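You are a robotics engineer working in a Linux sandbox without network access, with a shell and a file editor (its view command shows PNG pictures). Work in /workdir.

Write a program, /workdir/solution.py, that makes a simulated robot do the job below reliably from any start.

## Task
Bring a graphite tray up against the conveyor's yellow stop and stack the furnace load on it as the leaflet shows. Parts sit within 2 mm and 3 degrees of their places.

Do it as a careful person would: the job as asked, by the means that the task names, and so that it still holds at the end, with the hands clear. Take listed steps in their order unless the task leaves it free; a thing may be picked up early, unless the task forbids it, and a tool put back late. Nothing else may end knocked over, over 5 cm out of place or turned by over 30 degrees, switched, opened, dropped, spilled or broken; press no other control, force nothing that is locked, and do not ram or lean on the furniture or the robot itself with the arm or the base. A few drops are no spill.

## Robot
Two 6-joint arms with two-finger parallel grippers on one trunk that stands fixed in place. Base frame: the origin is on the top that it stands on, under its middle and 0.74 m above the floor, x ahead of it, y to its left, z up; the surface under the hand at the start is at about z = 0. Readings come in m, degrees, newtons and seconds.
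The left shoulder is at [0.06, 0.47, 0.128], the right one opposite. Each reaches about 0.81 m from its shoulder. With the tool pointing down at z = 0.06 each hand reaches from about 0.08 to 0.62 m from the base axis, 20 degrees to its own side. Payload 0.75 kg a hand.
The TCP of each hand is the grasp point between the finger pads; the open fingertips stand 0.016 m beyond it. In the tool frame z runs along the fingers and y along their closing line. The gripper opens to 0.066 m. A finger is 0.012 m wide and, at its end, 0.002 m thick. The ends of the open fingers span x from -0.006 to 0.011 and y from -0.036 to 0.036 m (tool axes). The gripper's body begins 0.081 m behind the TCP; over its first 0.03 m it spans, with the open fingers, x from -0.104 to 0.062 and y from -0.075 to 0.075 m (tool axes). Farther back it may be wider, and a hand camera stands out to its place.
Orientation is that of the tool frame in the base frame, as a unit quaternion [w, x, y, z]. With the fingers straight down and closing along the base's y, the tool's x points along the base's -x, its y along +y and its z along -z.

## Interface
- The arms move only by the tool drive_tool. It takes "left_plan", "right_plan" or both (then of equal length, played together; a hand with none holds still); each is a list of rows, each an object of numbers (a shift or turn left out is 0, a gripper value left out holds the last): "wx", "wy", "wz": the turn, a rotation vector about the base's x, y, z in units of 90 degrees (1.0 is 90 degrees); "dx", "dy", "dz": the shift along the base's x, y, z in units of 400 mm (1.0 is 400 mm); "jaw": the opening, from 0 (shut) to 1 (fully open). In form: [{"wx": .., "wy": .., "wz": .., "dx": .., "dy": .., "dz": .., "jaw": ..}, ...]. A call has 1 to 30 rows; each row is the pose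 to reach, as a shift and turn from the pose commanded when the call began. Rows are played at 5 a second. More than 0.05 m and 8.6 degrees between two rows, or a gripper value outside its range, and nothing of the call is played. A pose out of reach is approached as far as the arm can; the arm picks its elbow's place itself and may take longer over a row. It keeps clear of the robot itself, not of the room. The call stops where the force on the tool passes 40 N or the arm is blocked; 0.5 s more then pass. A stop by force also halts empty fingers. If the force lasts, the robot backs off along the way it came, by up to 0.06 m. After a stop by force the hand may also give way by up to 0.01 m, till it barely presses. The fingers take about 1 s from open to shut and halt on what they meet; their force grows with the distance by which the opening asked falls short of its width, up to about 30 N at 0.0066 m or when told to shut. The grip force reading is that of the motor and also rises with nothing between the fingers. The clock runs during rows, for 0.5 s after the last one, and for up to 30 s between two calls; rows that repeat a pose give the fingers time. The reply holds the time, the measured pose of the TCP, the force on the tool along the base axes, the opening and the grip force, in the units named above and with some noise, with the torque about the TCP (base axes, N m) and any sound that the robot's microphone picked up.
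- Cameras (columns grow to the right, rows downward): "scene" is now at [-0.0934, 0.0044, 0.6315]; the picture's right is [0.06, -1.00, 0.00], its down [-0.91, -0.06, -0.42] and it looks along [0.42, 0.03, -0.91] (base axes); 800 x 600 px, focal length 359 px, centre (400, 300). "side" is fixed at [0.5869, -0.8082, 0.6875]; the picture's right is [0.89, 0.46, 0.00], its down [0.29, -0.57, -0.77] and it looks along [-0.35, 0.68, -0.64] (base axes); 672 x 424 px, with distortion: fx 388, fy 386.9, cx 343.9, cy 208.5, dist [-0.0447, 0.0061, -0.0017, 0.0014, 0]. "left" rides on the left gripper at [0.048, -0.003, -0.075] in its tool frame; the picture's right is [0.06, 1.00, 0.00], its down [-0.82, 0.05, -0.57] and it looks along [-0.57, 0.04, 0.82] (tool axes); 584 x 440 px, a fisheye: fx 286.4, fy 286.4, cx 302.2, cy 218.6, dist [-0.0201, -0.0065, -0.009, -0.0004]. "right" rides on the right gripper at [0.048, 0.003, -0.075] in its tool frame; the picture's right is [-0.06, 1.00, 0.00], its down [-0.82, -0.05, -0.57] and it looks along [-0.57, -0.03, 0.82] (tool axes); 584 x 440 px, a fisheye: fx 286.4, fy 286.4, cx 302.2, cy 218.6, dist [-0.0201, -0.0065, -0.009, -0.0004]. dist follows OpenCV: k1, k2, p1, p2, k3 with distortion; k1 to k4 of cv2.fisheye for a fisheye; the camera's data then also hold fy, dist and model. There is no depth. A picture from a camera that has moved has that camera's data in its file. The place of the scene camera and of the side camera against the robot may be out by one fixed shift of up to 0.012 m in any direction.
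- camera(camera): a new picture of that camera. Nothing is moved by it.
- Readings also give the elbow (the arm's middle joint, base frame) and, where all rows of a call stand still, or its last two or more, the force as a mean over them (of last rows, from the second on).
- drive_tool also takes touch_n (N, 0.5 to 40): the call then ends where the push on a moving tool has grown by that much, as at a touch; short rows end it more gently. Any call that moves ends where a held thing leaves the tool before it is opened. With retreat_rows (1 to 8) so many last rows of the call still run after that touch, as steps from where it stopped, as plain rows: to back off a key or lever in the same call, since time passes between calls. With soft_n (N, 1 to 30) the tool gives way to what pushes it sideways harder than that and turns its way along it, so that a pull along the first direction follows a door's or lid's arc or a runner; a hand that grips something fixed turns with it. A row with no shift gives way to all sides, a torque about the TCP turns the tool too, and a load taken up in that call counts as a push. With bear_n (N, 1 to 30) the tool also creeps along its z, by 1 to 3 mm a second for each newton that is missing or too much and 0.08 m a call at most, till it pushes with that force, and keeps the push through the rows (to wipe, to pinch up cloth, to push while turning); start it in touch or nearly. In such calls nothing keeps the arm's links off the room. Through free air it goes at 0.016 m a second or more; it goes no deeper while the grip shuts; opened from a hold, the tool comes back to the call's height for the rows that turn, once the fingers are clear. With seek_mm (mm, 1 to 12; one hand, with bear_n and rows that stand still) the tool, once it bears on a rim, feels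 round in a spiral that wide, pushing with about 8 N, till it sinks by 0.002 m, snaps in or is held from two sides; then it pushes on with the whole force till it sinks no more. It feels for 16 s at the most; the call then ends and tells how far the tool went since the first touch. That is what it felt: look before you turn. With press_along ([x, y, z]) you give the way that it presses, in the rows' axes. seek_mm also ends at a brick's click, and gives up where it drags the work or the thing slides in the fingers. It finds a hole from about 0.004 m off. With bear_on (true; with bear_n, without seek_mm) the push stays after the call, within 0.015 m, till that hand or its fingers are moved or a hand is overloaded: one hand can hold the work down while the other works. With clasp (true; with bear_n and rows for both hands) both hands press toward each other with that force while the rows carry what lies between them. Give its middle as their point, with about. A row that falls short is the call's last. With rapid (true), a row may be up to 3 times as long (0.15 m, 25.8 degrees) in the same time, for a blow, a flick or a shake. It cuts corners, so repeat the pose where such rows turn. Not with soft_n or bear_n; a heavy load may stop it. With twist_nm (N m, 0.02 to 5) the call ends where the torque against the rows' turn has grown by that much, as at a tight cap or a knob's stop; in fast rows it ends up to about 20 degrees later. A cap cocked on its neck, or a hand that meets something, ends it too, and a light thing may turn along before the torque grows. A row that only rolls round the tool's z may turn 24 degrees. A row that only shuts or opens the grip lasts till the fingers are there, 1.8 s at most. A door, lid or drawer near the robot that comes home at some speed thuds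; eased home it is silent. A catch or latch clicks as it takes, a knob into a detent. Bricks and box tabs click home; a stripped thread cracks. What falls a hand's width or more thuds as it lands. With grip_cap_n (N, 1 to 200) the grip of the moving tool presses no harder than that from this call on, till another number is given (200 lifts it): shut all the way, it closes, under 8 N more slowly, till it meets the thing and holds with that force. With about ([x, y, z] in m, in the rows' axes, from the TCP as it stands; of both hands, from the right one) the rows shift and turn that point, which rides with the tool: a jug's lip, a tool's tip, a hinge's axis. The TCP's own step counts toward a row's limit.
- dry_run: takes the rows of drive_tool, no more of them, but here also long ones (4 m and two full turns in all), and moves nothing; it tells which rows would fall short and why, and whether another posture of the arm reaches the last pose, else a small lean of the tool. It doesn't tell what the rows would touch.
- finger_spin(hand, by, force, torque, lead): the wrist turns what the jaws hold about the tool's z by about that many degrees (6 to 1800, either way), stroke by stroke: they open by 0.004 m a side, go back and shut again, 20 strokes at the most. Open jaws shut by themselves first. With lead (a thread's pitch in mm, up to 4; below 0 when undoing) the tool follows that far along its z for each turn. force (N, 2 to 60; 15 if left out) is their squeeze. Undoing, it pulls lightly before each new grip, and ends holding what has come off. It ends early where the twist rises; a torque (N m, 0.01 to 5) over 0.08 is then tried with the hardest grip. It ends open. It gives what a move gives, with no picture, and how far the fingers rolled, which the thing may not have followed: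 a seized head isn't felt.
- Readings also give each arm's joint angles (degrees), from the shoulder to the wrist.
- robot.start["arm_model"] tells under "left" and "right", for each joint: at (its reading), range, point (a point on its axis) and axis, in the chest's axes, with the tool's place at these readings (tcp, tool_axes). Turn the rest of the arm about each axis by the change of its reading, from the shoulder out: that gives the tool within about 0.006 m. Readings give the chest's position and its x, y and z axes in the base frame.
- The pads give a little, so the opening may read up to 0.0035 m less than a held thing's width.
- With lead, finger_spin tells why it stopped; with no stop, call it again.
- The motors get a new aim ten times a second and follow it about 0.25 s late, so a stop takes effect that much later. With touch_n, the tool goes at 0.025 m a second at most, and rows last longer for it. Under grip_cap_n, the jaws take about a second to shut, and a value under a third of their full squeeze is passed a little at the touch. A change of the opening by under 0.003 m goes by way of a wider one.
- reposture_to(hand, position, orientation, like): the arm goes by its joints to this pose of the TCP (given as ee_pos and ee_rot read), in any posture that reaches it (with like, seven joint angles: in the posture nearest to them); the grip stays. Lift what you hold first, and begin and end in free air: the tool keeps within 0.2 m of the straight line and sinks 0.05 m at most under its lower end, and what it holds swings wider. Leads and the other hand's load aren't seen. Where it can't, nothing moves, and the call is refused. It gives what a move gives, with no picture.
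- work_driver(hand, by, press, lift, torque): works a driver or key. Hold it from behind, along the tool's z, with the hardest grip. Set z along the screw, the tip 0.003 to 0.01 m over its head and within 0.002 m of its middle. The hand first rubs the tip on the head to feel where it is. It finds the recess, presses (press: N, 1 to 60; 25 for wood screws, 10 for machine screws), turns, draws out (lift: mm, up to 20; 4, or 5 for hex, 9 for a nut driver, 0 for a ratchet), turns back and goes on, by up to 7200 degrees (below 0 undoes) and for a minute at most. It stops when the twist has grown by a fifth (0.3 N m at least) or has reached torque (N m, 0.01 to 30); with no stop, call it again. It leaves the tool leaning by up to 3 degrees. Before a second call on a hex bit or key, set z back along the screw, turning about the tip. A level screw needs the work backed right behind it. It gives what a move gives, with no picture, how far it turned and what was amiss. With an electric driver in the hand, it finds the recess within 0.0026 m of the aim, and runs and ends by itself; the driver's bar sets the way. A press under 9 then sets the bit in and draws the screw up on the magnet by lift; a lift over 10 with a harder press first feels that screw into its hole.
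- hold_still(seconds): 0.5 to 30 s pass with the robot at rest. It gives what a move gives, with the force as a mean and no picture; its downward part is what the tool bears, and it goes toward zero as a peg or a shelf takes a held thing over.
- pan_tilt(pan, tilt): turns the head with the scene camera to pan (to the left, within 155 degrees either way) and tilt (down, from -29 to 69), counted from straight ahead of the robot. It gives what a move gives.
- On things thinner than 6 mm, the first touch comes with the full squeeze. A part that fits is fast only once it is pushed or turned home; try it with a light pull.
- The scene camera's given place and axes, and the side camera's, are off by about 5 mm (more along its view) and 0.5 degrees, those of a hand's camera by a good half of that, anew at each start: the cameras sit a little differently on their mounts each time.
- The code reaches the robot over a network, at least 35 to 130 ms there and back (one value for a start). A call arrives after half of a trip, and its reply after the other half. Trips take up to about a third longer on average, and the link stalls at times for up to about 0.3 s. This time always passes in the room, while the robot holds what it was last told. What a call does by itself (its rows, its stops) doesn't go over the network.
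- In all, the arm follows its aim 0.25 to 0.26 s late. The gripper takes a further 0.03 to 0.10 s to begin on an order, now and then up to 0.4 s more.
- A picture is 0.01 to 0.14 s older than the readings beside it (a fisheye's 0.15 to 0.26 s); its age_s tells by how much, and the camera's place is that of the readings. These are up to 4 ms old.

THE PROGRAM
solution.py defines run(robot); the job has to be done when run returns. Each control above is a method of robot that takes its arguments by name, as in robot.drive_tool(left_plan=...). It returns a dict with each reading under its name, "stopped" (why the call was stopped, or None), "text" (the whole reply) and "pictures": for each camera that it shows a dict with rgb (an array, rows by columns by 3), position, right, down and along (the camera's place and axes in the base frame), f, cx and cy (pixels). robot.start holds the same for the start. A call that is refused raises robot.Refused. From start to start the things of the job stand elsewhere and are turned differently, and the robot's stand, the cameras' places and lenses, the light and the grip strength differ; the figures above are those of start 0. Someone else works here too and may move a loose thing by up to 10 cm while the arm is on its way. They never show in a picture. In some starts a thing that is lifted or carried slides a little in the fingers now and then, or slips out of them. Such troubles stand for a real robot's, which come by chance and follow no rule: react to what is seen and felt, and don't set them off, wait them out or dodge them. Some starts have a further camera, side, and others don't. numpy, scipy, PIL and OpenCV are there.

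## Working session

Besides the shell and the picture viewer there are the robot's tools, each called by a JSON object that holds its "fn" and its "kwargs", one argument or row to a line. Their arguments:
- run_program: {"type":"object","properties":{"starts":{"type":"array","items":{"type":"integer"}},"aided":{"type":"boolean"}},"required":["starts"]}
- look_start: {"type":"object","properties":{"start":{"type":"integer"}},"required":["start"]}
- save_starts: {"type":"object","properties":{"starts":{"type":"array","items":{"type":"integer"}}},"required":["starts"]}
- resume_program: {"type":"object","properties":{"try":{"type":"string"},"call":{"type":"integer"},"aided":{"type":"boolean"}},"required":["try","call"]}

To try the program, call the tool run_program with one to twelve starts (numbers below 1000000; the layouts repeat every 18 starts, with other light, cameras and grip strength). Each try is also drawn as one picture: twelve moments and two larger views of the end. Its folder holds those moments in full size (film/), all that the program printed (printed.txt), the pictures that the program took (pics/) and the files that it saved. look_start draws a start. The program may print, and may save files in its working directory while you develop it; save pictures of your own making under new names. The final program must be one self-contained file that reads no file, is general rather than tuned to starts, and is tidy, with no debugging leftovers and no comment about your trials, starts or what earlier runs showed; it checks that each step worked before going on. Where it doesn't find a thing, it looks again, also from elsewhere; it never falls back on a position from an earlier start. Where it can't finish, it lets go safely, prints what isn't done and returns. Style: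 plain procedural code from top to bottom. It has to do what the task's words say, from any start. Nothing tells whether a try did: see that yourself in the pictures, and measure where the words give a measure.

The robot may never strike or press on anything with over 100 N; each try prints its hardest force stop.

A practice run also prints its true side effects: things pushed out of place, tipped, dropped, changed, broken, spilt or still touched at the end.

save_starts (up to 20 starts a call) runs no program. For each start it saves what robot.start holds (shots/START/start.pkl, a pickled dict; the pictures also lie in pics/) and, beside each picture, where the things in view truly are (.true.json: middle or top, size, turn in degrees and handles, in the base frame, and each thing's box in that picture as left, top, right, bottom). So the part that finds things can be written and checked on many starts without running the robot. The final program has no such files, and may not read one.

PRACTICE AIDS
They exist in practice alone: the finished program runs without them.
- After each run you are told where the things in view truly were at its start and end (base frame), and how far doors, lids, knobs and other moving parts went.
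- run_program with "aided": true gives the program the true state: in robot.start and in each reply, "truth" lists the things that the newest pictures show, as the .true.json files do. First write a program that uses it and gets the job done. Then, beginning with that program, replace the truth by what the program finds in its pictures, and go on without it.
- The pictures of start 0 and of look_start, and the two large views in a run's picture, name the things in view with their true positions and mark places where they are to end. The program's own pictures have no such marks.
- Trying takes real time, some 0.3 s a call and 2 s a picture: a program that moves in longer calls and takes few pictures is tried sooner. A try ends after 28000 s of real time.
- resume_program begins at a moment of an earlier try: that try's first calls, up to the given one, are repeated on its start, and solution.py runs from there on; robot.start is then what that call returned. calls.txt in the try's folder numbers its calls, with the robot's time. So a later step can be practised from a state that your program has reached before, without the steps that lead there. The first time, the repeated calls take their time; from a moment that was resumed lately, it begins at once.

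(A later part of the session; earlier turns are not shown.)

```bash
cd /workdir && cat src/d_job.py | head -520
```

```text
# ---------------------------------------------------------------- choosing grips

def cheapest(arm, poses, costs, points, solids, limit=np.inf):
    """Which of these tool poses costs least, with its strain and any tight squeeze on the way in."""
    ways = poses[:, None] @ frame(np.outer((0, 0.2, 0.55, 1), (0, 0, -HOVER)))
    costs = costs + strain(arm, joints_for(arm, ways[:, [0, -1]])).max(1)
    solids = [solid for solid in solids if distance(poses[::50, :3, 3], [solid]).min() < 0.2] + [box(-1, 1, -1, 1, -1, -2 * MM)]
    order, found = np.argsort(costs), None
    for batch in np.split(order, np.arange(8, len(order), 48)):
        if costs[batch[0]] >= limit:
            break
        room = clearance(ways[batch], points, solids).min(1)
        total = np.where(room > 0.8 * MM, costs[batch] + (np.maximum(0, 6 * MM - room) / (2 * MM)) ** 2, np.inf)
        if total.min() < limit:
            limit, found = total.min(), batch[np.argmin(total)]
    return (np.inf, None) if found is None else (limit, poses[found])


def gripping(kind, heading, tilt, roll=0.0, shift=0.0):
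    """The tool's pose in a grip on a part that stands at the origin, with the pads on its diameter."""
    pads = frame(np.multiply.outer(SHAPES[kind].tips + (TIP_Z - PAD_Z) * np.cos(tilt), (0, 0, 1)))
    return pads @ pointing(heading, tilt, roll) @ frame(np.multiply.outer(shift, (1, 0, 0)) - (TIP_X, 0, PAD_Z))


def upright_grips(part, tilt_costs):
    """Tool poses, their costs and the width to span, given what each tilt costs afterwards."""
    heading, tilt, roll, shift = grid(np.arange(24) * 15 * DEG, np.arange(len(TILTS)),
                                      (-10 * DEG, 0, 10 * DEG), (-2 * MM, 0, 2 * MM)).T
    tilt, axis = tilt.astype(int), carry(part.pose, (0, 0, SHAPES[part.kind].tips))
    poses = frame(axis - (0, 0, SHAPES[part.kind].tips)) @ gripping(part.kind, heading, TILTS[tilt], roll, shift)
    costs = tilt_costs[tilt] + np.abs(TILTS[tilt]) / (20 * DEG) + np.abs(roll) / (5 * DEG) + np.abs(shift) / (2 * MM)
    return [(poses, costs, SHAPES[part.kind].width)]


def fallen_grips(part):
    """Grips across a fallen part, the better the more they lean toward its top, so that it can be
    stood up; and grips on its ends, with which it can only be moved."""
    shape, axis = SHAPES[part.kind], part.pose[:3, 2]
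    facing_top, on_head = np.arctan2(axis[1], axis[0]), axis[2] < -0.7
    inward = frame((-TIP_X, 0, 5 * MM - TIP_Z))
    headings = np.arange(0, 360, 15) if on_head else (-20, -10, 0, 10, 20, 160, 170, 180, 190, 200)
    heading, tilt, roll = grid(headings, np.arange(-45, 46, 5), np.arange(-30, 31, 10)).T * DEG
    waist = carry(part.pose, (0, 0, 3 * MM if on_head else shape.waist))
    across = frame(waist) @ pointing(facing_top + heading, tilt, roll) @ inward
    costs = np.arccos(np.clip(-across[:, :3, 2] @ axis, -1, 1)) / (5 * DEG) - 9 + np.abs(roll) / (3 * DEG)
    if on_head:
        return [(across, costs, shape.width + 10 * MM)]
    askew = np.abs(np.sin(heading)) / 0.03
    ends = frame(centre_of(part)) @ pointing(facing_top + heading + 90 * DEG, tilt, roll) @ inward
    return [(across, costs + askew, 2 * shape.steps[0, 0]), (across, costs + askew + 4, shape.width),
            (ends, 15 + np.abs(tilt) / (20 * DEG) + np.abs(roll) / (3 * DEG) + askew, shape.steps[-1, 2] + 4 * MM)]


def plan_grip(w, arm, part, tilt_costs, limit=np.inf):
    """The best grip on a part: its cost, the tool's pose and the opening. Shuns grips that have failed."""
    best = (np.inf, None, None)
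    for poses, costs, width in fallen_grips(part) if fallen(part) else upright_grips(part, tilt_costs):
        costs = costs + sum(2 * (norm(turn_of(poses @ inv(pose)), axis=1) < 20 * DEG) for pose in part.tried)
        for opening in width + MM * np.array([16, 11, 7]):
            cost, pose = cheapest(arm, poses, costs, hand_points(opening), obstacles(w), min(limit, best[0]))
            if pose is not None:
                best = cost, pose, opening
    return best


def plan_release(w, arm, grip, width, target, costs=0):
    """The cost of the best tool pose in which to set a part down on the target, and that pose."""
    poses = target @ spin(2, np.arange(48) * 7.5 * DEG) @ inv(grip)
    return cheapest(arm, poses, costs, hand_points(width + 14 * MM), obstacles(w))


def release_costs(w, arm, kind, target):
    return np.array([plan_release(w, arm, inv(gripping(kind, 0.0, tilt)), SHAPES[kind].width, target)[0] for tilt in TILTS])


def best_grip(w, parts, tilt_costs=(0 * TILTS, 0 * TILTS), per_move=3):
    """The cheapest of all grips on these parts by either arm: its cost, the arm and the part."""
    best = (np.inf, None, None)
    choices = [(2 * part.failures + per_move * part.moves + 0.5 * arm.parked, arm, part) for arm in w.arms for part in parts]
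    for weight, arm, part in sorted(choices, key=lambda c: c[0] + 5 * norm(c[2].pose[:3, 3] - c[1].shoulder)):
        if norm(part.pose[:3, 3] - arm.shoulder) < 0.75:
            cost = weight + plan_grip(w, arm, part, tilt_costs[arm.index], best[0] - weight)[0]
            if cost < best[0]:
                best = cost, arm, part
    return best


def plan_aside(w, arm, taker):
    """The tool's pose with the held part on a clear spot of the table where the taker can fetch it:
    so that the part ends upright if that can be done, else on its side, else as it was picked up."""
    part, grip = arm.holds, arm.grip
    spots = grid(np.arange(0.07, 0.5, 0.01), np.arange(-0.45, 0.3, 0.01), [0])
    room = distance(spots + (0, 0, 0.01), obstacles(w))
    reach = np.array([norm(spots[:, :2] - other.shoulder[:2], axis=1) for other in (arm, taker)])
    costs = np.maximum(0, (0.1 if arm.righting else 0.06) - room) / 0.01
    costs = costs + np.maximum(0, np.abs(reach - 0.38) - 0.1).sum(0) / 0.03 + norm(spots[:, :2] - part.pose[:2, 3], axis=1)
    squared = grip @ spin(2, np.arctan2(-grip[1, 0], grip[1, 1]))
    leans = [lean for lean in DEG * np.arange(0, 41, 10) if lean < SHAPES[part.kind].rights] + [90 * DEG, 110 * DEG, 125 * DEG]
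    stances = [squared @ inv(resting(part.kind, 0.0, sign * lean)) for lean in leans for sign in (1, -1)]
    for stance in [stance for stance in stances if stance[2, 2] < -0.6 and abs(grip[1, 2]) < 0.5] + [arm.stance]:
        whims = RANDOM.uniform(0, 2 * arm.righting, 48)
        options = [(costs[i], *plan_release(w, arm, stance, arm.opening + MM, frame(spots[i]), whims))
                   for i in np.argsort(costs)[:150:10]]
        _, cost, pose = min(options, key=lambda option: option[0] + option[1])
        if cost < 8 or (stance is arm.stance and pose is not None):
            return pose
    raise Setback("there is no free spot on the table")


# ---------------------------------------------------------------- picking up and setting down

def backed_off(pose, by=HOVER):
    return pose @ frame((0, 0, -by))


def descend(w, arm, pose, part=None):
    """Comes in to this pose along the tool's axis, once a last look has shown the part still there."""
    start = backed_off(pose, 0.7 * HOVER)
    settle(w, arm, joints_for(arm, start), MM, 2, pose[:3, 2])
    if part and part.failures < 3:
        fit = fit_thing(w, photo(w, arm), part.kind, part.pose, part_sigmas(2 * MM, MM, 3 * DEG), part)
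        if fit.sight > 0.3 and (fit.match < 0.4 or norm(centre_of(fit) - centre_of(part)) > 5 * MM):
            raise Setback(f"the {part.kind} has been moved")
    drive(w, arm, straight(arm, start, raised(pose, 1.5 * MM), 5 * MM))
    miss = tool_at(arm)[:3, 3] - pose[:3, 3]
    if norm(np.cross(miss, pose[:3, 2])) > 5 * MM or miss[2] > 9 * MM:
        raise Setback(f"the {arm.name} hand did not get to its grip")
    if miss[2] > 1.5 * MM:
        dip(w, arm, miss[2] - 0.5 * MM)


def close_on(w, arm, thing, narrowest, widest):
    """Shuts the jaws, which bring the thing between them into line, and checks what they hold.
    Notes its pose in the tool's frame (`grip`) and that of the ground below it (`stance`)."""
    opening = arm.opening
    set_jaws(w, arm, 0)
    if not narrowest < arm.opening < widest:
        set_jaws(w, arm, opening)
        raise Setback(f"the {arm.name} hand missed the {thing.kind}")
    grip, pivot = inv(tool_at(arm)) @ thing.pose, frame((TIP_X, 0, TIP_Z))
    if abs(grip[1, 2]) < 0.5:
        grip = pivot @ frame(turn=np.cross(grip[:3, 2], (0, -grip[1, 2], 0))) @ inv(pivot) @ grip
        grip[1, 3] = 0
    lowest = carry(thing.pose, thing_points(thing.kind))[:, 2].min()
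    arm.stance, arm.righting = inv(tool_at(arm)) @ frame(np.r_[thing.pose[:2, 3], lowest]), fallen(thing)
    arm.holds, arm.grip, arm.grasp, thing.held = thing, grip, grip, True


def let_go(w, arm, play=15.5 * MM):
    thing, arm.holds, arm.grip = arm.holds, None, None
    thing.held = False
    set_jaws(w, arm, arm.opening + play)


def withdraw(w, arm):
    """Draws the hand straight back, edging away from anything that it or its load would graze."""
    here, points, solids = tool_at(arm), moving_points(arm, arm.opening), obstacles(w)
    sides = frame(np.vstack([(0, 0, 0), hoop(4 * MM, 2 * MM, 8)])[:9 if arm.holds else 1]) @ here
    if arm.holds and arm.righting:
        sides = raised(sides, 8 * MM)
    room = clearance(sides[:, None] @ frame(np.outer((0.2, 0.5, 0.75, 1), (0, 0, -HOVER))), points, solids).min(1)
    side = sides[np.argmax(np.minimum(room, 4 * MM))]
    drive(w, arm, np.vstack([straight(arm, here, side), straight(arm, side, backed_off(side))]))


def measure_grip(w, arm, pic):
    """Finds from a picture how the held part sits in the fingers, if it can be made out. A picture
    is least sure of distance, so the height at which it was gripped counts too, unless it has slid."""
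    part, tool = arm.holds, tool_at(arm)
    sigmas, corners = part_sigmas(2.5 * MM, 2.5 * MM, 4 * DEG), thing_points(part.kind)
    fits = [fit_thing(w, pic, part.kind, part.pose, np.multiply(share, sigmas)) for share in (0.3, 1)]
    if max(fit.match for fit in fits) < 0.66:
        pads = tool @ frame((TIP_X, 0, PAD_Z))
        slides = [pads @ frame((x * MM, 0, z * MM), (0, turn * DEG, 0)) @ inv(pads)
                  for x, z, turn in product((-5, 0, 5), (0, 5), (-14, 0, 14))]
        fits += [fit_thing(w, pic, part.kind, slide @ part.pose, sigmas) for slide in slides]
    expected = carry(part.pose, corners)
    fit = max(fits, key=lambda f: f.match - 0.015 / MM * norm(carry(f.pose, corners) - expected, axis=1).mean())
    if fit.match < 0.45:
        return False
    middle = (0, 0, SHAPES[part.kind].tips + 4 * MM)
    sight = carry(fit.pose, middle) - pic.pose[:3, 3]
    rise = (carry(fit.pose, middle) - carry(tool @ arm.grasp, middle)) @ fit.pose[:3, 2]
    if abs(rise) > 2.2 * MM:
        arm.grasp, rise = inv(tool) @ fit.pose, 0
    part.pose = frame(SHAPES[part.kind].looms * tool[:3, 2] - 0.5 * rise * sight / (sight @ fit.pose[:3, 2])) @ fit.pose
    arm.grip = inv(tool) @ part.pose
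    return True


def pick(w, arm, part, tilt_costs=0 * TILTS):
    """Picks a part up after a close look, for it may have been moved. Which way a fallen one points
    shows only from straight above."""
    kind, was_fallen, before = part.kind, fallen(part), None
    part.failures += 1
    for looks in range(5):
        _, pose, opening = plan_grip(w, arm, part, tilt_costs)
        if pose is None:
            raise Setback(f"there is no grip on the {kind}")
        move = inv(tool_at(arm)) @ backed_off(pose)
        if looks and norm(move[:3, 3]) < 20 * MM and norm(turn_of(move)) < 8 * DEG and norm(centre_of(part) - before) < 5 * MM:
            break
        before = centre_of(part)
        if was_fallen and not looks:
            pic = look_at(w, [arm], centre_of(part), 0.16, RANDOM.uniform(-45, 45) * DEG)
            if pic:
                note_parts(w, pic)
        else:
            go(w, arm, joints_for(arm, backed_off(pose)), None if looks else FULL_OPENING)
            learn_bias(arm, joints_for(arm, backed_off(pose)), 0.6)
            if was_fallen:
                fit = fit_thing(w, photo(w, arm), kind, part.pose, part_sigmas(4 * MM, MM, 2 * DEG), part)
                part.pose = fit.pose if fit.sight > 0.5 and fit.match > 0.6 else part.pose
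            else:
                note_parts(w, photo(w, arm))
        if part.kind != kind or fallen(part) != was_fallen or not any(part is other for other in w.parts):
            raise Setback(f"the {kind} is no longer where it was")
    else:
        go(w, arm, joints_for(arm, backed_off(pose)))
    part.tried.append(pose)
    set_jaws(w, arm, opening)
    descend(w, arm, pose, part)
    width = SHAPES[kind].width
    close_on(w, arm, part, *((10 * MM, opening - 4 * MM) if was_fallen else (width - 5 * MM, width + 2 * MM)))
    if part.place:
        part.place.part, part.place = None, None
    withdraw(w, arm)
    if not was_fallen and not measure_grip(w, arm, photo(w, arm)):
        raise Setback(f"the {kind} cannot be made out in the fingers")
    part.failures, part.tried = part.failures - 1, []


def lower_onto(w, arm, target, gap, run_up, tolerance):
    """Lowers the held thing onto its target, along an arc that is in line with it `gap` above it and
    begins `run_up` higher still. Gives how high the thing stays."""
    goal = joints_for(arm, raised(target, gap) @ inv(arm.grip))
    settle(w, arm, dipped(arm, goal, -run_up), tolerance, 8)
    dip(w, arm, arm.holds.pose[2, 3] - target[2, 3] + 4 * MM)
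    return arm.holds.pose[2, 3] - target[2, 3]


def carry_over(w, arm, pose):
    goal = joints_for(arm, raised(pose, 35 * MM))
    go(w, arm, goal)
    learn_bias(arm, goal, 0.6)


def put_aside(w, arm, taker):
    """Sets the held part down on the table. One that had fallen is looked at again afterwards."""
    part, pose = arm.holds, plan_aside(w, arm, taker)
    target = pose @ arm.grip
    carry_over(w, arm, pose)
    if not arm.righting:
        measure_grip(w, arm, photo(w, arm))
    lower_onto(w, arm, target, 3 * MM * arm.righting, 5 * MM, 2 * MM)
    relax(w, arm)
    let_go(w, arm)
    part.pose, part.span, part.moves = frame(np.r_[part.pose[:2, 3], 0]), 0.3, part.moves + 1
    withdraw(w, arm)
    if arm.righting:
        forget(w, part)
        count = len(w.parts)
        seek_parts(w, lambda: len(w.parts) > count, 0.15)


def move_aside(w, parts, taker=None):
    """Moves whichever of these parts is easiest to grip to a clear spot, if any can be gripped."""
    _, arm, part = best_grip(w, parts)
    if arm:
        pick(w, arm, part)
        put_aside(w, arm, taker or w.arms[1])
    return arm is not None


def make_room(w):
    """Moves the parts that the finished stack would put out of reach."""
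    stack = placed(w.conveyor, [box(-TRAY_X, TRAY_X, 0, 2 * TRAY_Y, 0, STACK_TOP)])
    bare = Record(**{**vars(w), "parts": [], "reserved": stack})
    for _ in range(8):
        near = [part for part in loose_parts(w) if part.kind != "ring" and distance([part.pose[:3, 3]], stack)[0] < 0.11]
        cramped = [part for part in near if fallen(part) or best_grip(bare, [part], per_move=0)[0] > 5 + 2 * part.failures]
        if not move_aside(w, cramped):
            return


# ---------------------------------------------------------------- loading a tray

def places_on(tray, kind):
    """`part` is the part at a place, and `done` tells whether it is taken to sit right. `offsets` are
    sightings of that part against the recess, and `strays` tell how far the recess itself lies off."""
    return [Record(kind=kind, tray=tray, seat=frame(xy + (-RECESS,)), part=None, done=False, failures=0, reseatings=0,
                   offsets=[], strays=np.zeros((1, 2))) for xy in (SEATS if kind == "post" else POCKETS)]


def off_by(place):
    """How far the part at a place is from where it belongs."""
    return norm(place.strays + np.median(place.offsets, 0), axis=1).max() if place.offsets else 0


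def seat(w, arm, place):
    """Sets the held part into its pocket or seat, toward the side that makes up for the tray's play.
    If it lands on the rim it stays high, or turns in the fingers so that it leans away from that
    side; then it is lifted and tried again."""
    part, tray, shape, stray = arm.holds, place.tray, SHAPES[place.kind], place.strays.mean(0)
    turn, nudge = np.eye(4), -0.8 * tray.pose[:3, :2] @ stray / max(1, norm(stray) / MM)
    for tries in range(5):
        same_way = bool(tries) * (24 - np.abs(np.arange(48) - 24))
        pose = plan_release(w, arm, arm.grip, shape.width, tray.pose @ place.seat @ turn, same_way)[1]
        if pose is None:
            raise Setback(f"the {part.kind} cannot be set down as it is held")
        turn = inv(tray.pose @ place.seat) @ pose @ arm.grip
        carry_over(w, arm, pose)
        doubt_tray(w, tray, 0.7 * MM, 0.2 * DEG)
        pic = photo(w, arm)
        if not measure_grip(w, arm, pic):
            raise Setback(f"the {part.kind} cannot be made out in the fingers")
        if tray.index not in pic.trays and not place.failures:
            place.failures, w.lost_tray = 1, tray
            raise Setback("the tray cannot be made out")
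        height = lower_onto(w, arm, frame(nudge) @ tray_in(w, pic, tray) @ place.seat @ turn, RECESS, 5 * MM, 0.35 * MM)
        measure_grip(w, arm, photo(w, arm))
        lean = part.pose[:3, 2] - tray.pose[:3, 2]
        if height + shape.steps[0, 0] * norm(lean) < RECESS * (0.5 + 0.05 * tries * (1 + place.failures)):
            break
        if height > 2 * RECESS or tries == 4:
            place.failures, w.lost_tray = place.failures + 1, tray
            raise Setback(f"the {part.kind} does not go into its place")
        if norm(lean) > 3 * DEG:
            nudge += 0.8 * MM * lean / norm(lean)
        shift_tool(w, arm, (0, 0, 20 * MM))
    relax(w, arm)
    let_go(w, arm)
    part.place, place.part, place.done, place.offsets = place, part, True, []
    withdraw(w, arm)
    if sight_place(w, photo(w, arm), place).match < 0.55:
        inspect(w, [place])


def sight_place(w, pic, place):
    """Fits the part at a place, and notes where in the recess it lies. Its lean there is told truly
    only by a slanting view from near by."""
    target = tray_in(w, pic, place.tray) @ place.seat
    fit = fit_thing(w, pic, place.kind, target, part_sigmas(1.5 * MM, 1.5 * MM, 4 * DEG), place.part)
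    slant = np.arccos(carry(inv(target), pic.pose[:3, 3])[2] / fit.span)
    fit.lean, fit.clear = lean_of(inv(target) @ fit.pose), fit.sight > 0.7 and fit.span < 0.22
    fit.telling = fit.clear and fit.match > 0.55 and 28 * DEG < slant < 50 * DEG
    if fit.clear and fit.match > 0.55 and place.tray.index in pic.trays:
        seated = fit_thing(w, pic, place.kind, target, part_sigmas(1.5 * MM, 0.05 * MM, 0.1 * DEG), place.part)
        place.offsets.append((inv(target) @ seated.pose)[:2, 3])
    return fit


def inspect(w, places):
    """Looks at the parts at these places; one that has not gone in leans on the rim. Marks those
    places as not done where the part is askew, is too far to one side or has gone."""
    pics = []
    for place in places:
        limit, leeway = (2.8 + 0.3 * place.reseatings) * DEG, (1.65 + 0.2 * place.reseatings) * MM
        fits = [sight_place(w, pic, place) for pic in pics]
        for turn in (0, 50, -50, 100, -100, 25, -25, None):
            leans = [fit.lean for fit in fits if fit.telling]
            misses = sum(1 if fit.match < 0.55 else -2 for fit in fits if fit.clear)
            if (min(leans, default=np.inf) < limit and off_by(place) < leeway) or len(leans) > 2 or misses > 2 or turn is None:
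                break
            doubt_tray(w, place.tray, 0.7 * MM, 0.2 * DEG)
            pic = look_at(w, w.arms, centre_of(place.part), 0.17, turn * DEG, 10 * DEG)
            if pic:
                pics.append(pic)
                fits.append(sight_place(w, pic, place))
        if misses > 1 and not any(place.tray.index in pic.trays for pic in pics[-3:]):
            w.lost_tray = place.tray
            raise Setback("the tray cannot be made out")
        if misses > 1:
            forget(w, place.part)
            place.part, place.done = None, False
            seek_parts(w, lambda: not lacking_kinds(w), 0.2)
        elif len(leans) > 1 and ((min(leans) > limit and np.median(leans) > limit + 0.8 * DEG) or off_by(place) > leeway):
            place.done, place.reseatings = False, place.reseatings + 1


def fill(w, place):
    """Takes a part to the place, or else does what has to come first: clears the conveyor of strays,
    finds a part, stands it up, hands it on to the other arm, or moves its neighbours."""
    if move_aside(w, [part for part in loose_parts(w) if centre_of(part)[2] > BELT_TOP]):
        return
    parts = [place.part] if place.part else [part for part in loose_parts(w) if part.kind == place.kind]
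    if not parts:
        for part in loose_parts(w):
            part.span = np.inf
        if not seek_parts(w, lambda: any(part.kind == place.kind for part in loose_parts(w))):
            raise Setback(f"a {place.kind} is missing")
        return
    upright = [part for part in parts if not fallen(part)]
    costs = [release_costs(w, arm, place.kind, place.tray.pose @ place.seat) for arm in w.arms]
    taker = min(w.arms, key=lambda arm: costs[arm.index].min())
    direct, arm, part = best_grip(w, upright, costs, per_move=0)
    if direct < best_grip(w, upright)[0] + costs[taker.index].min() + 3:
        pick(w, arm, part, costs[arm.index])
        seat(w, arm, place)
    elif np.isinf(costs[taker.index].min()):
        raise Setback(f"the place of a {place.kind} cannot be reached")
    elif not move_aside(w, upright, taker) and not move_aside(w, parts, taker):
        near = [other for other in loose_parts(w) if any(norm(centre_of(other) - centre_of(part)) < 0.1 for part in parts)]
        if not move_aside(w, near):
            for part in [] if place.part else parts:
                forget(w, part)
            raise Setback(f"no {place.kind} can be gripped")


def load(w, places):
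    """Fills the places in their order, and ends with a look that finds them all right."""
    for _ in range(4):
        for place in places:
            for _ in range(8):
                if not place.done:
                    fill(w, place)
            if not place.done:
                raise Setback(f"a {place.kind} could not be placed")
        if places[0].tray is w.upper:
            gauge_stack(w, places)
        inspect(w, places)
        if all(place.done for place in places):
            return
    raise Setback("the parts do not stay in their places")


# ---------------------------------------------------------------- the trays
# The left hand carries them. It sees little past its load, so the right hand's camera guides it.

def on_belt(along):
    """A tray's place in the middle of the belt, in the conveyor's frame."""
    return frame((0, along, BELT_TOP + TRAY_THICK))


def tray_error(target, tray):
    """How far the tray's worst corner is from its place: across the belt, along it, and in height."""
    corners = np.c_[SEATS, np.zeros(4)]
    return np.abs(carry(inv(target) @ tray.pose, corners) - corners).max(0)


def stand_watch(w, along, height):
    """Sets the right hand where it sees the stop and is out of the left hand's way."""
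    right = w.arms[1]
    goal = joints_for(right, w.conveyor @ frame((0, along, height)) @ pointing(-90 * DEG, -42 * DEG))
    if np.abs(right.joints - goal).max() > 3 * DEG:
        go(w, right, goal, FULL_OPENING)


def sight_tray(w, tray, place):
    """Measures the tray from the watching hand. Gives where a place on the conveyor lies against it."""
    pic = photo(w, w.arms[1])
    if tray.index not in pic.trays:
        w.lost_tray = None if tray.held else tray
        raise Setback("the tray cannot be made out")
    return tray.pose @ inv(pic.trays[tray.index]) @ pic.conveyor @ place


def take_tray(w, tray):
    """Grips a tray across the middle of its handle, after a last look at whether it is still there.
    The fingers slant toward the stop, which lengthens the arm's reach."""
    left, grip = w.arms[0], raised(pointing(-90 * DEG, 10 * DEG), 10 * MM) @ frame((-TIP_X, 0, -PAD_Z))
    for _ in range(3):
        stand_watch(w, -0.065, 0.155)
        photo(w, w.arms[1])
        travel(w, left, joints_for(left, backed_off(tray.pose @ grip)), FULL_OPENING)
        doubt_tray(w, tray, 3 * MM, DEG, MM, 0.5 * DEG)
        pic = photo(w, left)
        if tray.index in pic.trays:
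            break
        refind_tray(w, tray)
    else:
        raise Setback("the tray cannot be made out")
    set_jaws(w, left, 2 * HANDLE_X + 18 * MM)
    w.lost_tray = tray
    descend(w, left, pic.trays[tray.index] @ grip)
    doubt_tray(w, tray, 1.5 * MM, 0.5 * DEG)
    if tray.index not in photo(w, left).trays:
        raise Setback("the tray is no longer where it was")
    left.unloaded = left.bias
    close_on(w, left, tray, 2 * HANDLE_X - 4 * MM, 2 * HANDLE_X + 3 * MM)
    w.lost_tray = None
    guide(w, raised(tray.pose, 18 * MM), 4 * MM)


def guide(w, pose, stride=8 * MM):
    """Takes the held tray straight to this pose, learning how far its weight bends the arm."""
    left = w.arms[0]
    goal = joints_for(left, pose @ inv(left.grip))
    drive(w, left, np.vstack([straight(left, tool_at(left), tool_at(left, goal), stride), goal]))
    learn_bias(left, goal, 0.7)


def carry_tray(w, tray, place, height):
    """Brings the held tray, level and clear of all below it, to at least this height above a place."""
    target = w.conveyor @ place
    level = max(carry(tray.pose, thing_points("tray"))[:, 2].max() + 22 * MM, target[2, 3] + height)
    guide(w, frame(np.r_[tray.pose[:2, 3], level], turn_of(target)), 4 * MM)
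    guide(w, frame(np.r_[target[:2, 3], level], turn_of(target)))


def release_tray(w, tray):
    left = w.arms[0]
    relax(w, left)
    let_go(w, left, 24 * MM)
    left.bias = left.unloaded
    withdraw(w, left)
    doubt_tray(w, tray, 2 * MM, DEG, 2 * MM, DEG)
    for arm in w.arms[::-1]:
        photo(w, arm)


def set_on_belt(w, tray):
    """Sets the held tray down: the lower one just short of the stop, the upper one at the far end."""
    place = on_belt(TRAY_Y + 7 * MM if tray is w.lower else BELT_END - TRAY_Y - 25 * MM)
    carry_tray(w, tray, place, 22 * MM)
    guide(w, raised(w.conveyor @ place, 22 * MM), 4 * MM)
    pic = photo(w, w.arms[1])
    lower_onto(w, w.arms[0], (pic.conveyor if tray.index in pic.trays else w.conveyor) @ place, 0, 10 * MM, 0.6 * MM)
    release_tray(w, tray)
```

```bash
cd /workdir && sed -n 520,740p src/d_job.py
```

```text
def push_tray(w, tray, way):
    """Pushes the tray by its handle with the shut fingertips, step by step: across the belt to its
    middle, or along it until it stands still under a firm push."""
    left, direction = w.arms[0], w.conveyor[:3, :3] @ way
    contact = carry(tray.pose, -way * (HANDLE_X + 6 * MM, HANDLE_Y + 6 * MM, 0) + (0, 0, 9 * MM))
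    slant = frame(contact, -20 * DEG * abs(way[0]) * w.conveyor[:3, 0])
    pose = slant @ pointing(np.arctan2(direction[1], direction[0]), 20 * DEG) @ frame((2.4 * MM, 0, -TIP_Z))
    if np.isinf(strain(left, joints_for(left, pose))):
        raise Setback("the tray cannot be pushed")
    travel(w, left, joints_for(left, backed_off(pose)), 0)
    descend(w, left, pose)
    step, remaining = 5 * MM, np.inf
    for _ in range(40):
        drive(w, left, straight(left, pose, frame(step * direction) @ pose, 2.5 * MM))
        pose, before = frame(step * direction) @ pose, remaining
        force = -direction @ left.reading["left_ft_force"]
        doubt_tray(w, tray, max(step, 2 * MM), 0.7 * DEG)
        remaining = -(inv(sight_tray(w, tray, on_belt(TRAY_Y))) @ tray.pose)[:3, 3] @ way
        blocked = force > (15 if before - remaining < 0.4 * MM else 24) or (pose - tool_at(left))[:3, 3] @ direction > 20 * MM
        if blocked or way[0] and remaining < 0.5 * MM:
            break
        step = np.clip(remaining, (1 if way[0] else 2.5) * MM, 8 * MM)
    here = tool_at(left)
    drive(w, left, straight(left, here, frame(-6 * MM * direction) @ here, 3 * MM))
    withdraw(w, left)


def square_up(w):
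    """Makes the lower tray lie in the middle of the belt and against the stop."""
    tray = w.lower
    stand_watch(w, -0.005, 0.165)
    for pushes in range(6):
        doubt_tray(w, tray, 2 * MM, 0.7 * DEG)
        tray.drift = inv(sight_tray(w, tray, on_belt(TRAY_Y))) @ tray.pose
        across, gap = tray.drift[:2, 3]
        if abs(across) > (1 + 0.15 * pushes) * MM and gap < 10 * MM:
            push_tray(w, tray, np.array([-np.sign(across), 0, 0]))
        elif gap > (0.7 + 0.25 * pushes) * MM:
            push_tray(w, tray, np.array([0, -1, 0]))
        else:
            return
    raise Setback("the tray does not lie against the stop")


def bring_to_stop(w):
    error = tray_error(w.conveyor @ on_belt(TRAY_Y), w.lower)
    if error[1] > 15 * MM or error[2] > 3 * MM:
        take_tray(w, w.lower)
        set_on_belt(w, w.lower)
    square_up(w)


def stack_tray(w):
    """Lowers the upper tray onto the posts, so that their pins come up through its corner holes.
    It is let go only once it has sunk over them."""
    tray, place = w.upper, inv(w.conveyor) @ raised(w.lower.pose, STOREY)
    take_tray(w, tray)
    for _ in range(2):
        carry_tray(w, tray, place, 32 * MM)
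        guide(w, raised(sight_tray(w, tray, place), 20 * MM), 4 * MM)
        lower_onto(w, w.arms[0], sight_tray(w, tray, place), 0, PIN + 5 * MM, 0.5 * MM)
        if tray_error(sight_tray(w, tray, place), tray)[2] < ON_A_PIN:
            release_tray(w, tray)
            break
    if tray.held or not is_stacked(w):
        raise Setback("the upper tray does not sit on the posts")


def is_stacked(w):
    return (tray_error(raised(w.lower.pose, STOREY), w.upper) < (4 * MM, 4 * MM, ON_A_PIN)).all()


def gauge_stack(w, places):
    """Whether the upper tray lies on its pins above the place at the stop. Notes how far their play
    lets each of its pockets stray, counted from the stop and from the lower tray."""
    stand_watch(w, -0.065, 0.155)
    doubt_tray(w, w.upper, 2 * MM, 0.7 * DEG, MM, 0.5 * DEG)
    target = sight_tray(w, w.upper, raised(on_belt(TRAY_Y), STOREY))
    drifts = inv(np.array([target, target @ w.lower.drift])) @ w.upper.pose
    for place in places:
        place.strays = np.clip((drifts @ place.seat - place.seat)[:, :2, 3], -2 * MM, 2 * MM)
    return (tray_error(target, w.upper) < (4 * MM, 4 * MM, PIN)).all()


# ---------------------------------------------------------------- the job

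def new_world(robot):
    start = robot.start
    w = Record(robot=robot, arms=[new_arm(start, "left", 0), new_arm(start, "right", 1)], trays=[], parts=[], reserved=[],
               conveyor=frame((0, 0, -1)), card=frame((0, 0, -1)), doubt=np.eye(51) * 1e-10,
               begun=False, upset=False, setbacks=0, last_seen=None, lost_tray=None)
    mast = hull(np.vstack([hoop(0.035, 0, 8) + end for end in ((0, 0, 0.1), (-0.12, 0, 0.6))]))
    walls = [box(LIMIT_AHEAD, 2, -2, 2, 0, 2), box(-2, 2, LIMIT_LEFT, 2, 0.06, 2)]
    w.fixtures = walls + [drum(0.055, 0, 0.06), drum(0.042, 0, 0.14), mast]
    for arm in w.arms:
        w.fixtures += placed(frame(arm.shoulder * (1, 1, 0)), [drum(0.105, 0, 0.02), drum(0.085, 0, 0.18)])
        renew_doubt(w, 18 * arm.index, arm_doubt())
    return w


def get_bearings(w):
    """Finds the conveyor, the trays and the leaflet, and calibrates both arms."""
    left, right = w.arms
    for arm in w.arms:
        park(w, arm)
    w.trays = []
    find_conveyor(w)
    pics = calibrate(w, left, [(0.04, 0.28, 0, -7), (0.06, 0.21, 50, -7), (0.08, 0.21, -40, 7),
                               (0.3, 0.24, 30, -22), (0.5, 0.24, -60, -15)])
    pics += calibrate(w, right, [(0.04, 0.28, 0, -7), (0.06, 0.21, -50, -7), (0.08, 0.21, 40, 7), (0.0, 0.19, 90, -15)])
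    for arm in (right, left):
        pics.append(look_at(w, [arm], carry(w.card, (0.03, 0, 0.1)), 0.3, -heading_to(arm, w.card[:3, 3]), 22 * DEG))
        if find_card(w, [pic for pic in pics if pic and pic.fitted]):
            break
    if len(w.trays) < 2:
        raise Setback("the two trays were not found")
    w.lower, w.upper = sorted(w.trays, key=lambda tray: norm(tray.pose[:2, 3] - w.conveyor[:2, 3]))


def survey(w):
    w.last_seen = carry(w.conveyor, (0, -0.1, 0))
    seek_parts(w, lambda: not lacking_kinds(w))
    w.begun = True


def build_storey(w, places):
    """Loads the lower tray and sets the upper one on it. That goes back to the belt if it lies askew."""
    if is_stacked(w):
        return
    if tray_error(w.conveyor @ on_belt(along_belt(w, w.upper.pose)), w.upper)[2] > 5 * MM:
        take_tray(w, w.upper)
        set_on_belt(w, w.upper)
    load(w, places)
    make_room(w)
    square_up(w)
    stack_tray(w)


def recover(w):
    """After a setback: empties the hands, draws them clear, and looks for whatever has gone astray."""
    for arm in w.arms:
        thing = arm.holds
        if has_slipped(arm):
            arm.holds, thing.held = None, False
            if thing.kind == "tray":
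                w.lost_tray, arm.bias = thing, arm.unloaded
            else:
                forget(w, thing)
        elif thing and thing.kind == "tray":
            set_on_belt(w, thing)
        if clearance(tool_at(arm), moving_points(arm, arm.opening), obstacles(w) + [loose_parts_layer()]) < 10 * MM:
            withdraw(w, arm)
        if arm.holds:
            put_aside(w, arm, w.arms[1])
    if w.lost_tray:
        refind_tray(w, w.lost_tray)
        w.lost_tray = None
    if w.begun:
        seek_parts(w, lambda: not lacking_kinds(w), 0.2)


def attempt(w, step, *arguments):
    """Does a step, and after a setback recovers and does what is left of it."""
    while True:
        try:
            if w.upset:
                recover(w)
                w.upset = False
            return step(w, *arguments)
        except (Setback, w.robot.Refused) as setback:
            print(f"Setback: {setback}.")
            w.upset, w.setbacks = True, w.setbacks + 1
            if w.setbacks > MOST_SETBACKS:
                raise Setback(setback) from None


def clear_hands(w):
    """Sets down whatever is still held and parks both arms."""
    for arm in w.arms:
        for _ in range(3):
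            try:
                if has_slipped(arm):
                    let_go(w, arm)
                elif arm.holds and arm.holds.kind == "tray":
                    set_on_belt(w, arm.holds)
                elif arm.holds:
                    put_aside(w, arm, arm)
                park(w, arm)
                break
            except (Setback, w.robot.Refused) as setback:
                print(f"Setback: {setback}.")


def run(robot):
    w = new_world(robot)
    to_do = ["bringing a tray to the stop", "loading the rings", "setting the posts and the second tray",
             "loading the bushes", "leaving the stack against the stop"]
    try:
        attempt(w, get_bearings)
        attempt(w, survey)
        attempt(w, make_room)
        attempt(w, bring_to_stop)
        to_do.pop(0)
        rings, posts, bushes = places_on(w.lower, "ring"), places_on(w.lower, "post"), places_on(w.upper, "bush")
        attempt(w, load, rings)
        to_do.pop(0)
        attempt(w, build_storey, rings + posts)
        attempt(w, gauge_stack, bushes)
        to_do.pop(0)
        attempt(w, load, bushes)
        to_do.pop(0)
        if attempt(w, gauge_stack, bushes):
            to_do.pop(0)
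    except Setback as setback:
        print(f"Giving up: {setback}.")
    clear_hands(w)
    print("Not done: " + "; ".join(to_do) + "." if to_do else "The load is stacked against the stop.")
```

```bash
cd /workdir && grep -nE "Setback|REDO|GAUGE|  OFF|LOWERED|PICK|ODD|TRAY SET" runs/035_start117/log.txt | cut -c1-220 | tail -110
```

```text
104:[102 208s] LOWERED ring [0.43 0.41 0.09] lean [ 0.13 -0.05] tool 25 F [0.0, 1.1, 6.4]
109:[107 214s] PICK right ring(329,-224,8 lean 0 to 83) ([326, -226, 7], 0, -143.0)
125:[125 254s] LOWERED ring [-0.02 -1.06  0.4 ] lean [ 0.22 -0.  ] tool 15 F [-2.2, -5.6, 5.0]
130:[130 259s] PICK right ring(417,-289,8 lean 0 to -103) ([412, -292, 7], 0, -156.0)
146:[152 309s] LOWERED ring [ 0.21 -0.69 -0.6 ] lean [-0.27  0.11] tool 15 F [-3.3, -5.7, 6.1]
151:[157 314s] PICK right ring(186,-169,6 lean 0 to 123) ([183, -169, 7], 0, -61.0)
167:[179 362s] LOWERED ring [-0.03 -1.28 -0.39] lean [ 0.25 -0.11] tool 5 F [-1.4, -1.1, 5.8]
172:[184 368s] PICK right ring(222,-259,7 lean 0 to 8) ([218, -260, 7], 0, -54.0)
188:[202 404s] LOWERED ring [-0.75 -0.83 -1.01] lean [-0.02  0.37] tool 5 F [-4.1, -7.3, 5.3]
193:[207 409s] PICK right ring(132,-274,6 lean 0 to 136) ([128, -274, 7], 0, -75.0)
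209:[226 448s] LOWERED ring [-0.72 -0.41 -1.03] lean [-0.07  0.36] tool 6 F [-2.5, -5.2, 6.1]
229:[237 460s]   OFF ring [48. 58.] done 0 1.10 2 [0.67 0.87] [0. 0.] ([349, 88, 57], 0, 14.0)
230:[237 460s]   OFF ring [-48.  58.] done 0 0.68 2 [0.55 0.41] [0. 0.] ([253, 88, 57], 0, -122.0)
231:[237 460s]   OFF ring [48.  0.] done 0 0.43 3 [ 0.3  -0.32] [0. 0.] ([349, 29, 57], 0, -126.0)
232:[237 460s]   OFF ring [-48.   0.] done 0 0.34 2 [ 0.1  -0.32] [0. 0.] ([253, 29, 57], 0, -52.0)
233:[237 460s]   OFF ring [ 48. -58.] done 0 0.63 3 [-0.48 -0.41] [0. 0.] ([348, -29, 57], 0, -48.0)
234:[237 460s]   OFF ring [-48. -58.] done 0 0.74 1 [-0.64 -0.37] [0. 0.] ([251, -29, 57], 0, -82.0)
235:[237 460s] PICK left post(118,-182,22 lean 0 to 59) None
252:[258 510s] LOWERED post [-0.95  0.61 -0.04] lean [ 0.58 -0.17] tool 30 F [-2.4, 4.2, 7.3]
257:[263 516s] PICK right post(261,-167,21 lean 0 to 177) None
274:[280 552s] LOWERED post [0.39 0.5  0.34] lean [0.14 0.16] tool 26 F [-0.1, -0.3, 6.4]
279:[285 557s] PICK right post(459,-428,23 lean 0 to 162) ([451, -431, 20], 0, 116.0)
295:[301 593s] LOWERED post [-0.49  0.27  0.55] lean [0.   0.05] tool 1 F [-4.2, -5.7, 5.5]
300:[306 598s] PICK right post(177,-370,21 lean 0 to -35) ([172, -371, 20], 0, 124.0)
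316:[322 630s] LOWERED post [-0.23 -0.08  1.12] lean [0.21 0.08] tool 21 F [-2.0, -5.2, 3.9]
347:[337 649s]   OFF ring [48. 58.] done 0 0.97 3 [0.42 0.87] [0. 0.] ([349, 88, 57], 0, 14.0)
348:[337 649s]   OFF ring [-48.  58.] done 0 0.55 3 [0.41 0.37] [0. 0.] ([253, 88, 57], 0, -122.0)
349:[337 649s]   OFF ring [48.  0.] done 0 0.43 5 [ 0.3  -0.31] [0. 0.] ([349, 29, 57], 0, -126.0)
350:[337 649s]   OFF ring [-48.   0.] done 0 0.25 3 [ 0.05 -0.24] [0. 0.] ([253, 29, 57], 0, -52.0)
351:[337 649s]   OFF ring [ 48. -58.] done 0 0.51 5 [-0.38 -0.33] [0. 0.] ([348, -29, 57], 0, -48.0)
352:[337 649s]   OFF ring [-48. -58.] done 0 0.54 2 [-0.46 -0.29] [0. 0.] ([251, -29, 57], 0, -82.0)
353:[337 649s]   OFF post [ 66. 104.] done 0 1.24 2 [-1.    0.73] [0. 0.] None
354:[337 649s]   OFF post [-66. 104.] done 0 1.21 2 [0.16 1.2 ] [0. 0.] None
355:[337 649s]   OFF post [  66. -104.] done 0 0.78 4 [0.01 0.78] [0. 0.] ([365, -74, 70], 0, -175.0)
356:[337 649s]   OFF post [ -66. -104.] done 0 0.19 2 [-0.18 -0.07] [0. 0.] ([233, -75, 70], 0, 178.0)
381:[360 700s] LOWERED tray [-0.37  0.52  0.62] lean [-0.48  0.32] tool 10 F [-0.2, 2.2, 3.3]
386:[366 706s] TRAY SET [ -0.29 123.41  89.58] [-0.12  0.35 -0.27] ([299, 30, 98], 0, -90.0)
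389:[367 706s] GAUGE True [-0.39  0.81 -0.68  1.01] lower [ 0.28 -0.22]
390:[367 706s] PICK left bush(126,-90,12 lean 0 to -62) ([125, -89, 11], 0, 154.0)
407:[387 755s] LOWERED bush [-1.07  0.41 -0.87] lean [ 1.01 -0.48] tool 1 F [-2.9, 3.5, 4.9]
412:[392 760s] PICK left bush(171,52,11 lean 0 to -167) ([172, 52, 11], 0, 2.0)
431:[416 819s] LOWERED bush [-0.31  0.18 -1.06] lean [ 0.58 -0.27] tool 5 F [-1.2, 1.6, 6.1]
436:[421 824s] PICK right bush(508,-115,11 lean 0 to -178) ([507, -119, 11], 0, -123.0)
453:[436 855s] LOWERED bush [-0.79  0.67  0.15] lean [0.3  0.28] tool 15 F [-4.5, -6.9, 4.3]
458:[441 860s] PICK right bush(487,-260,11 lean 0 to 169) ([482, -263, 11], 0, 53.0)
474:[458 896s] LOWERED bush [-0.5  -0.01 -0.31] lean [0.47 0.17] tool 9 F [-3.5, -6.1, 2.6]
481:[465 908s] LOWERED bush [-0.96  0.45  0.27] lean [0.35 0.22] tool 9 F [-1.6, -3.5, 4.5]
488:[476 932s] LOWERED bush [-1.    0.77  0.27] lean [0.47 0.08] tool 9 F [-2.2, -5.1, 3.6]
493:[481 937s] PICK right bush(310,-434,10 lean 0 to 143) ([302, -435, 11], 0, 177.0)
509:[496 970s] LOWERED bush [ 0.52 -0.32  1.82] lean [ 0.13 -0.02] tool 4 F [-2.4, -5.1, 6.8]
516:[504 984s] LOWERED bush [0.34 0.45 0.89] lean [0.08 0.34] tool 4 F [-4.2, -5.9, 6.0]
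521:[509 989s] PICK right bush(26,-331,12 lean 0 to -4) ([22, -329, 11], 0, -140.0)
540:[527 1026s] LOWERED bush [ 0.37 -0.91  1.29] lean [0.41 0.19] tool 8 F [-1.9, -4.4, 6.6]
547:[535 1041s] LOWERED bush [-0.8   0.21 -0.58] lean [0.69 0.15] tool 5 F [-1.8, -1.1, 6.9]
555:[543 1054s] GAUGE True [-1.09 -0.5  -1.37 -0.3 ] lower [ 0.28 -0.22]
599:[562 1089s]   OFF bush [48. 58.] REDO 1 2.34 4 [-0.45  0.21] [-1.1  -0.49 -1.86  0.11] ([346, 87, 99], 0, -165.0)
600:[562 1089s]   OFF bush [-48.  58.] REDO 1 2.20 4 [-0.32  0.44] [-1.1  -0.51 -1.86 -0.71] ([250, 88, 99], 0, -66.0)
601:[562 1089s]   OFF bush [48.  0.] done 0 1.23 5 [0.17 0.16] [-1.09 -0.49 -1.37  0.11] ([347, 29, 99], 0, -92.0)
602:[562 1089s]   OFF bush [-48.   0.] REDO 1 1.67 5 [-0.16  0.03] [-1.09 -0.51 -1.37 -0.71] ([250, 29, 99], 0, 97.0)
603:[562 1089s]   OFF bush [ 48. -58.] done 0 0.59 5 [ 0.84 -0.05] [-1.08 -0.49 -0.88  0.12] ([348, -30, 99], 0, -128.0)
604:[562 1089s]   OFF bush [-48. -58.] REDO 1 2.14 6 [-0.73 -0.63] [-1.08 -0.51 -0.87 -0.7 ] ([250, -30, 99], 0, 171.0)
605:[562 1089s] PICK left bush(345,88,98 lean 0 to -22) ([346, 87, 99], 0, -165.0)
622:[583 1135s] LOWERED bush [-0.81 -0.18 -1.22] lean [ 0.8  -0.58] tool 2 F [-4.5, 5.6, 4.7]
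627:[588 1140s] PICK left bush(249,86,99 lean 0 to -19) ([250, 88, 99], 0, -66.0)
643:[607 1176s] LOWERED bush [-1.09  0.04 -1.06] lean [ 0.6  -0.69] tool 1 F [-0.9, 2.3, 5.4]
648:[612 1181s] PICK left bush(250,28,99 lean 0 to -20) ([250, 29, 99], 0, 97.0)
664:[630 1214s] LOWERED bush [ 0.82 -0.02  1.09] lean [0.23 0.2 ] tool 2 F [-1.8, 3.4, 7.9]
671:[638 1229s] LOWERED bush [ 0.13  0.45 -3.04] lean [ 0.42 -0.39] tool 15 F [-0.5, 1.6, 5.9]
688:[651 1249s] parts 16 b ODD bush(247,37,97 lean 8 to 57) ([249, 36, 102], 11, 76.0)
690:[651 1249s]   OFF bush [-48.   0.] REDO 1 0.00 0 None [-1.09 -0.51 -1.37 -0.71] ([249, 36, 102], 11, 76.0)
691:[651 1249s] PICK left bush(247,37,97 lean 8 to 57) ([249, 36, 102], 11, 76.0)
694:[653 1252s] parts 16 b ODD bush(247,37,98 lean 9 to 40) ([249, 36, 102], 11, 76.0)
697:[655 1255s] parts 16 b ODD bush(246,37,98 lean 5 to 16) ([249, 36, 102], 11, 76.0)
700:[657 1259s] parts 16 b ODD bush(248,37,99 lean 6 to 115) ([249, 36, 102], 11, 76.0)
703:[659 1261s] parts 16 b ODD bush(248,36,101 lean 10 to -65) ([249, 36, 102], 11, 76.0)
716:[672 1284s] LOWERED bush [ 0.07 -1.08  0.76] lean [ 0.26 -0.1 ] tool 7 F [-1.2, 6.0, 6.1]
718:[675 1289s] PICK left bush(130,-1,11 lean 0 to 0) ([132, 1, 11], 0, 61.0)
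734:[692 1320s] LOWERED bush [-0.43  0.2  -0.76] lean [0.31 0.06] tool 8 F [-0.7, 3.3, 4.8]
739:[697 1326s] PICK right bush(250,-26,99 lean 0 to -25) ([250, -30, 99], 0, 170.0)
756:[714 1361s] LOWERED bush [-0.15 -0.44  0.13] lean [ 0.33 -0.03] tool 1 F [-2.7, -6.8, 5.6]
764:[722 1374s] GAUGE True [-0.97 -0.05 -1.26  0.15] lower [ 0.28 -0.22]
797:[735 1397s]   OFF bush [48. 58.] REDO 2 2.39 4 [-0.52  0.1 ] [-1.01 -0.02 -1.78  0.58] ([346, 87, 99], 0, -159.0)
798:[735 1397s]   OFF bush [-48.  58.] REDO 2 2.32 5 [-0.55  0.33] [-1.   -0.08 -1.77 -0.28] ([250, 88, 99], 0, -61.0)
799:[735 1397s]   OFF bush [48.  0.] done 0 1.21 10 [0.22 0.03] [-0.98 -0.02 -1.26  0.58] ([347, 29, 99], 0, -92.0)
800:[735 1397s]   OFF bush [-48.   0.] done 1 1.61 4 [-0.34  0.51] [-0.97 -0.08 -1.25 -0.27] ([250, 30, 99], 0, 69.0)
801:[735 1397s]   OFF bush [ 48. -58.] done 0 0.46 7 [ 0.82 -0.13] [-0.94 -0.02 -0.74  0.59] ([348, -29, 99], 0, -129.0)
802:[735 1397s]   OFF bush [-48. -58.] done 1 0.23 2 [0.72 0.17] [-0.94 -0.08 -0.74 -0.27] ([251, -29, 99], 0, 177.0)
803:[735 1397s] PICK left bush(345,89,98 lean 1 to -18) ([346, 87, 99], 0, -159.0)
820:[756 1443s] LOWERED bush [-0.57  0.02 -1.24] lean [ 0.36 -0.45] tool 2 F [-1.5, 3.4, 3.7]
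825:[761 1448s] PICK left bush(249,89,99 lean 1 to -19) ([250, 88, 99], 0, -61.0)
841:[777 1476s] LOWERED bush [-0.31  0.5  -1.54] lean [ 1.09 -0.63] tool 3 F [-1.1, 2.3, 6.7]
848:[787 1496s] LOWERED bush [-0.23  0.39 -1.04] lean [ 0.46 -0.48] tool 14 F [0.2, 1.6, 5.0]
855:[794 1508s] LOWERED bush [-0.19  0.22 -1.55] lean [ 0.6  -0.76] tool 0 F [-0.5, 2.8, 7.2]
862:[807 1538s] LOWERED bush [-0.57  1.97 -5.95] lean [ 1.   -0.97] tool 15 F [-1.5, 2.3, 1.2]
879:[820 1559s] parts 16 b ODD bush(244,98,101 lean 1 to 43) ([247, 98, 102], 0, -61.0)
881:[820 1559s]   OFF bush [-48.  58.] REDO 2 0.00 0 None [-1.   -0.08 -1.77 -0.28] ([247, 98, 102], 0, -61.0)
882:[820 1559s] PICK left bush(244,98,101 lean 1 to 43) ([247, 98, 102], 0, -61.0)
885:[822 1562s] parts 16 b ODD bush(245,97,100 lean 0 to -31) ([247, 98, 102], 0, -61.0)
898:[835 1586s] LOWERED bush [ 0.41 -1.21 -0.25] lean [ 0.27 -0.14] tool 2 F [-0.9, 3.4, 6.2]
900:[838 1590s] PICK left bush(130,-1,11 lean 0 to 0) ([133, 2, 11], 0, -83.0)
916:[853 1618s] LOWERED bush [-0.36  0.47 -1.2 ] lean [ 0.75 -0.39] tool 1 F [-2.4, 2.5, 4.9]
923:[863 1638s] LOWERED bush [ 0.24  0.45 -0.52] lean [ 0.64 -0.3 ] tool 2 F [-1.5, 5.2, 5.7]
932:[871 1654s] GAUGE True [-0.82  0.21 -1.1   0.41] lower [ 0.28 -0.22]
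955:[882 1674s]   OFF bush [48. 58.] done 2 2.04 2 [-0.41 -0.11] [-0.76  0.16 -1.52  0.76] ([346, 87, 99], 0, -152.0)
956:[882 1674s]   OFF bush [-48.  58.] done 2 1.37 2 [0.27 0.49] [-0.75  0.26 -1.52  0.07] ([251, 89, 99], 0, -74.0)
957:[882 1674s]   OFF bush [48.  0.] done 0 1.21 12 [0.22 0.06] [-0.82  0.16 -1.11  0.76] ([347, 29, 99], 0, -92.0)
958:[882 1674s]   OFF bush [-48.   0.] done 1 1.74 5 [-0.52  0.57] [-0.82  0.26 -1.1   0.07] ([250, 31, 99], 0, 69.0)
959:[882 1674s]   OFF bush [ 48. -58.] done 0 0.71 11 [ 0.82 -0.06] [-0.88  0.16 -0.69  0.76] ([348, -29, 99], 0, -129.0)
960:[882 1674s]   OFF bush [-48. -58.] done 1 0.46 3 [0.67 0.15] [-0.88  0.26 -0.68  0.07] ([251, -29, 99], 0, 177.0)
964:[884 1679s] GAUGE True [-0.72  0.21 -1.01  0.41] lower [ 0.28 -0.22]
```

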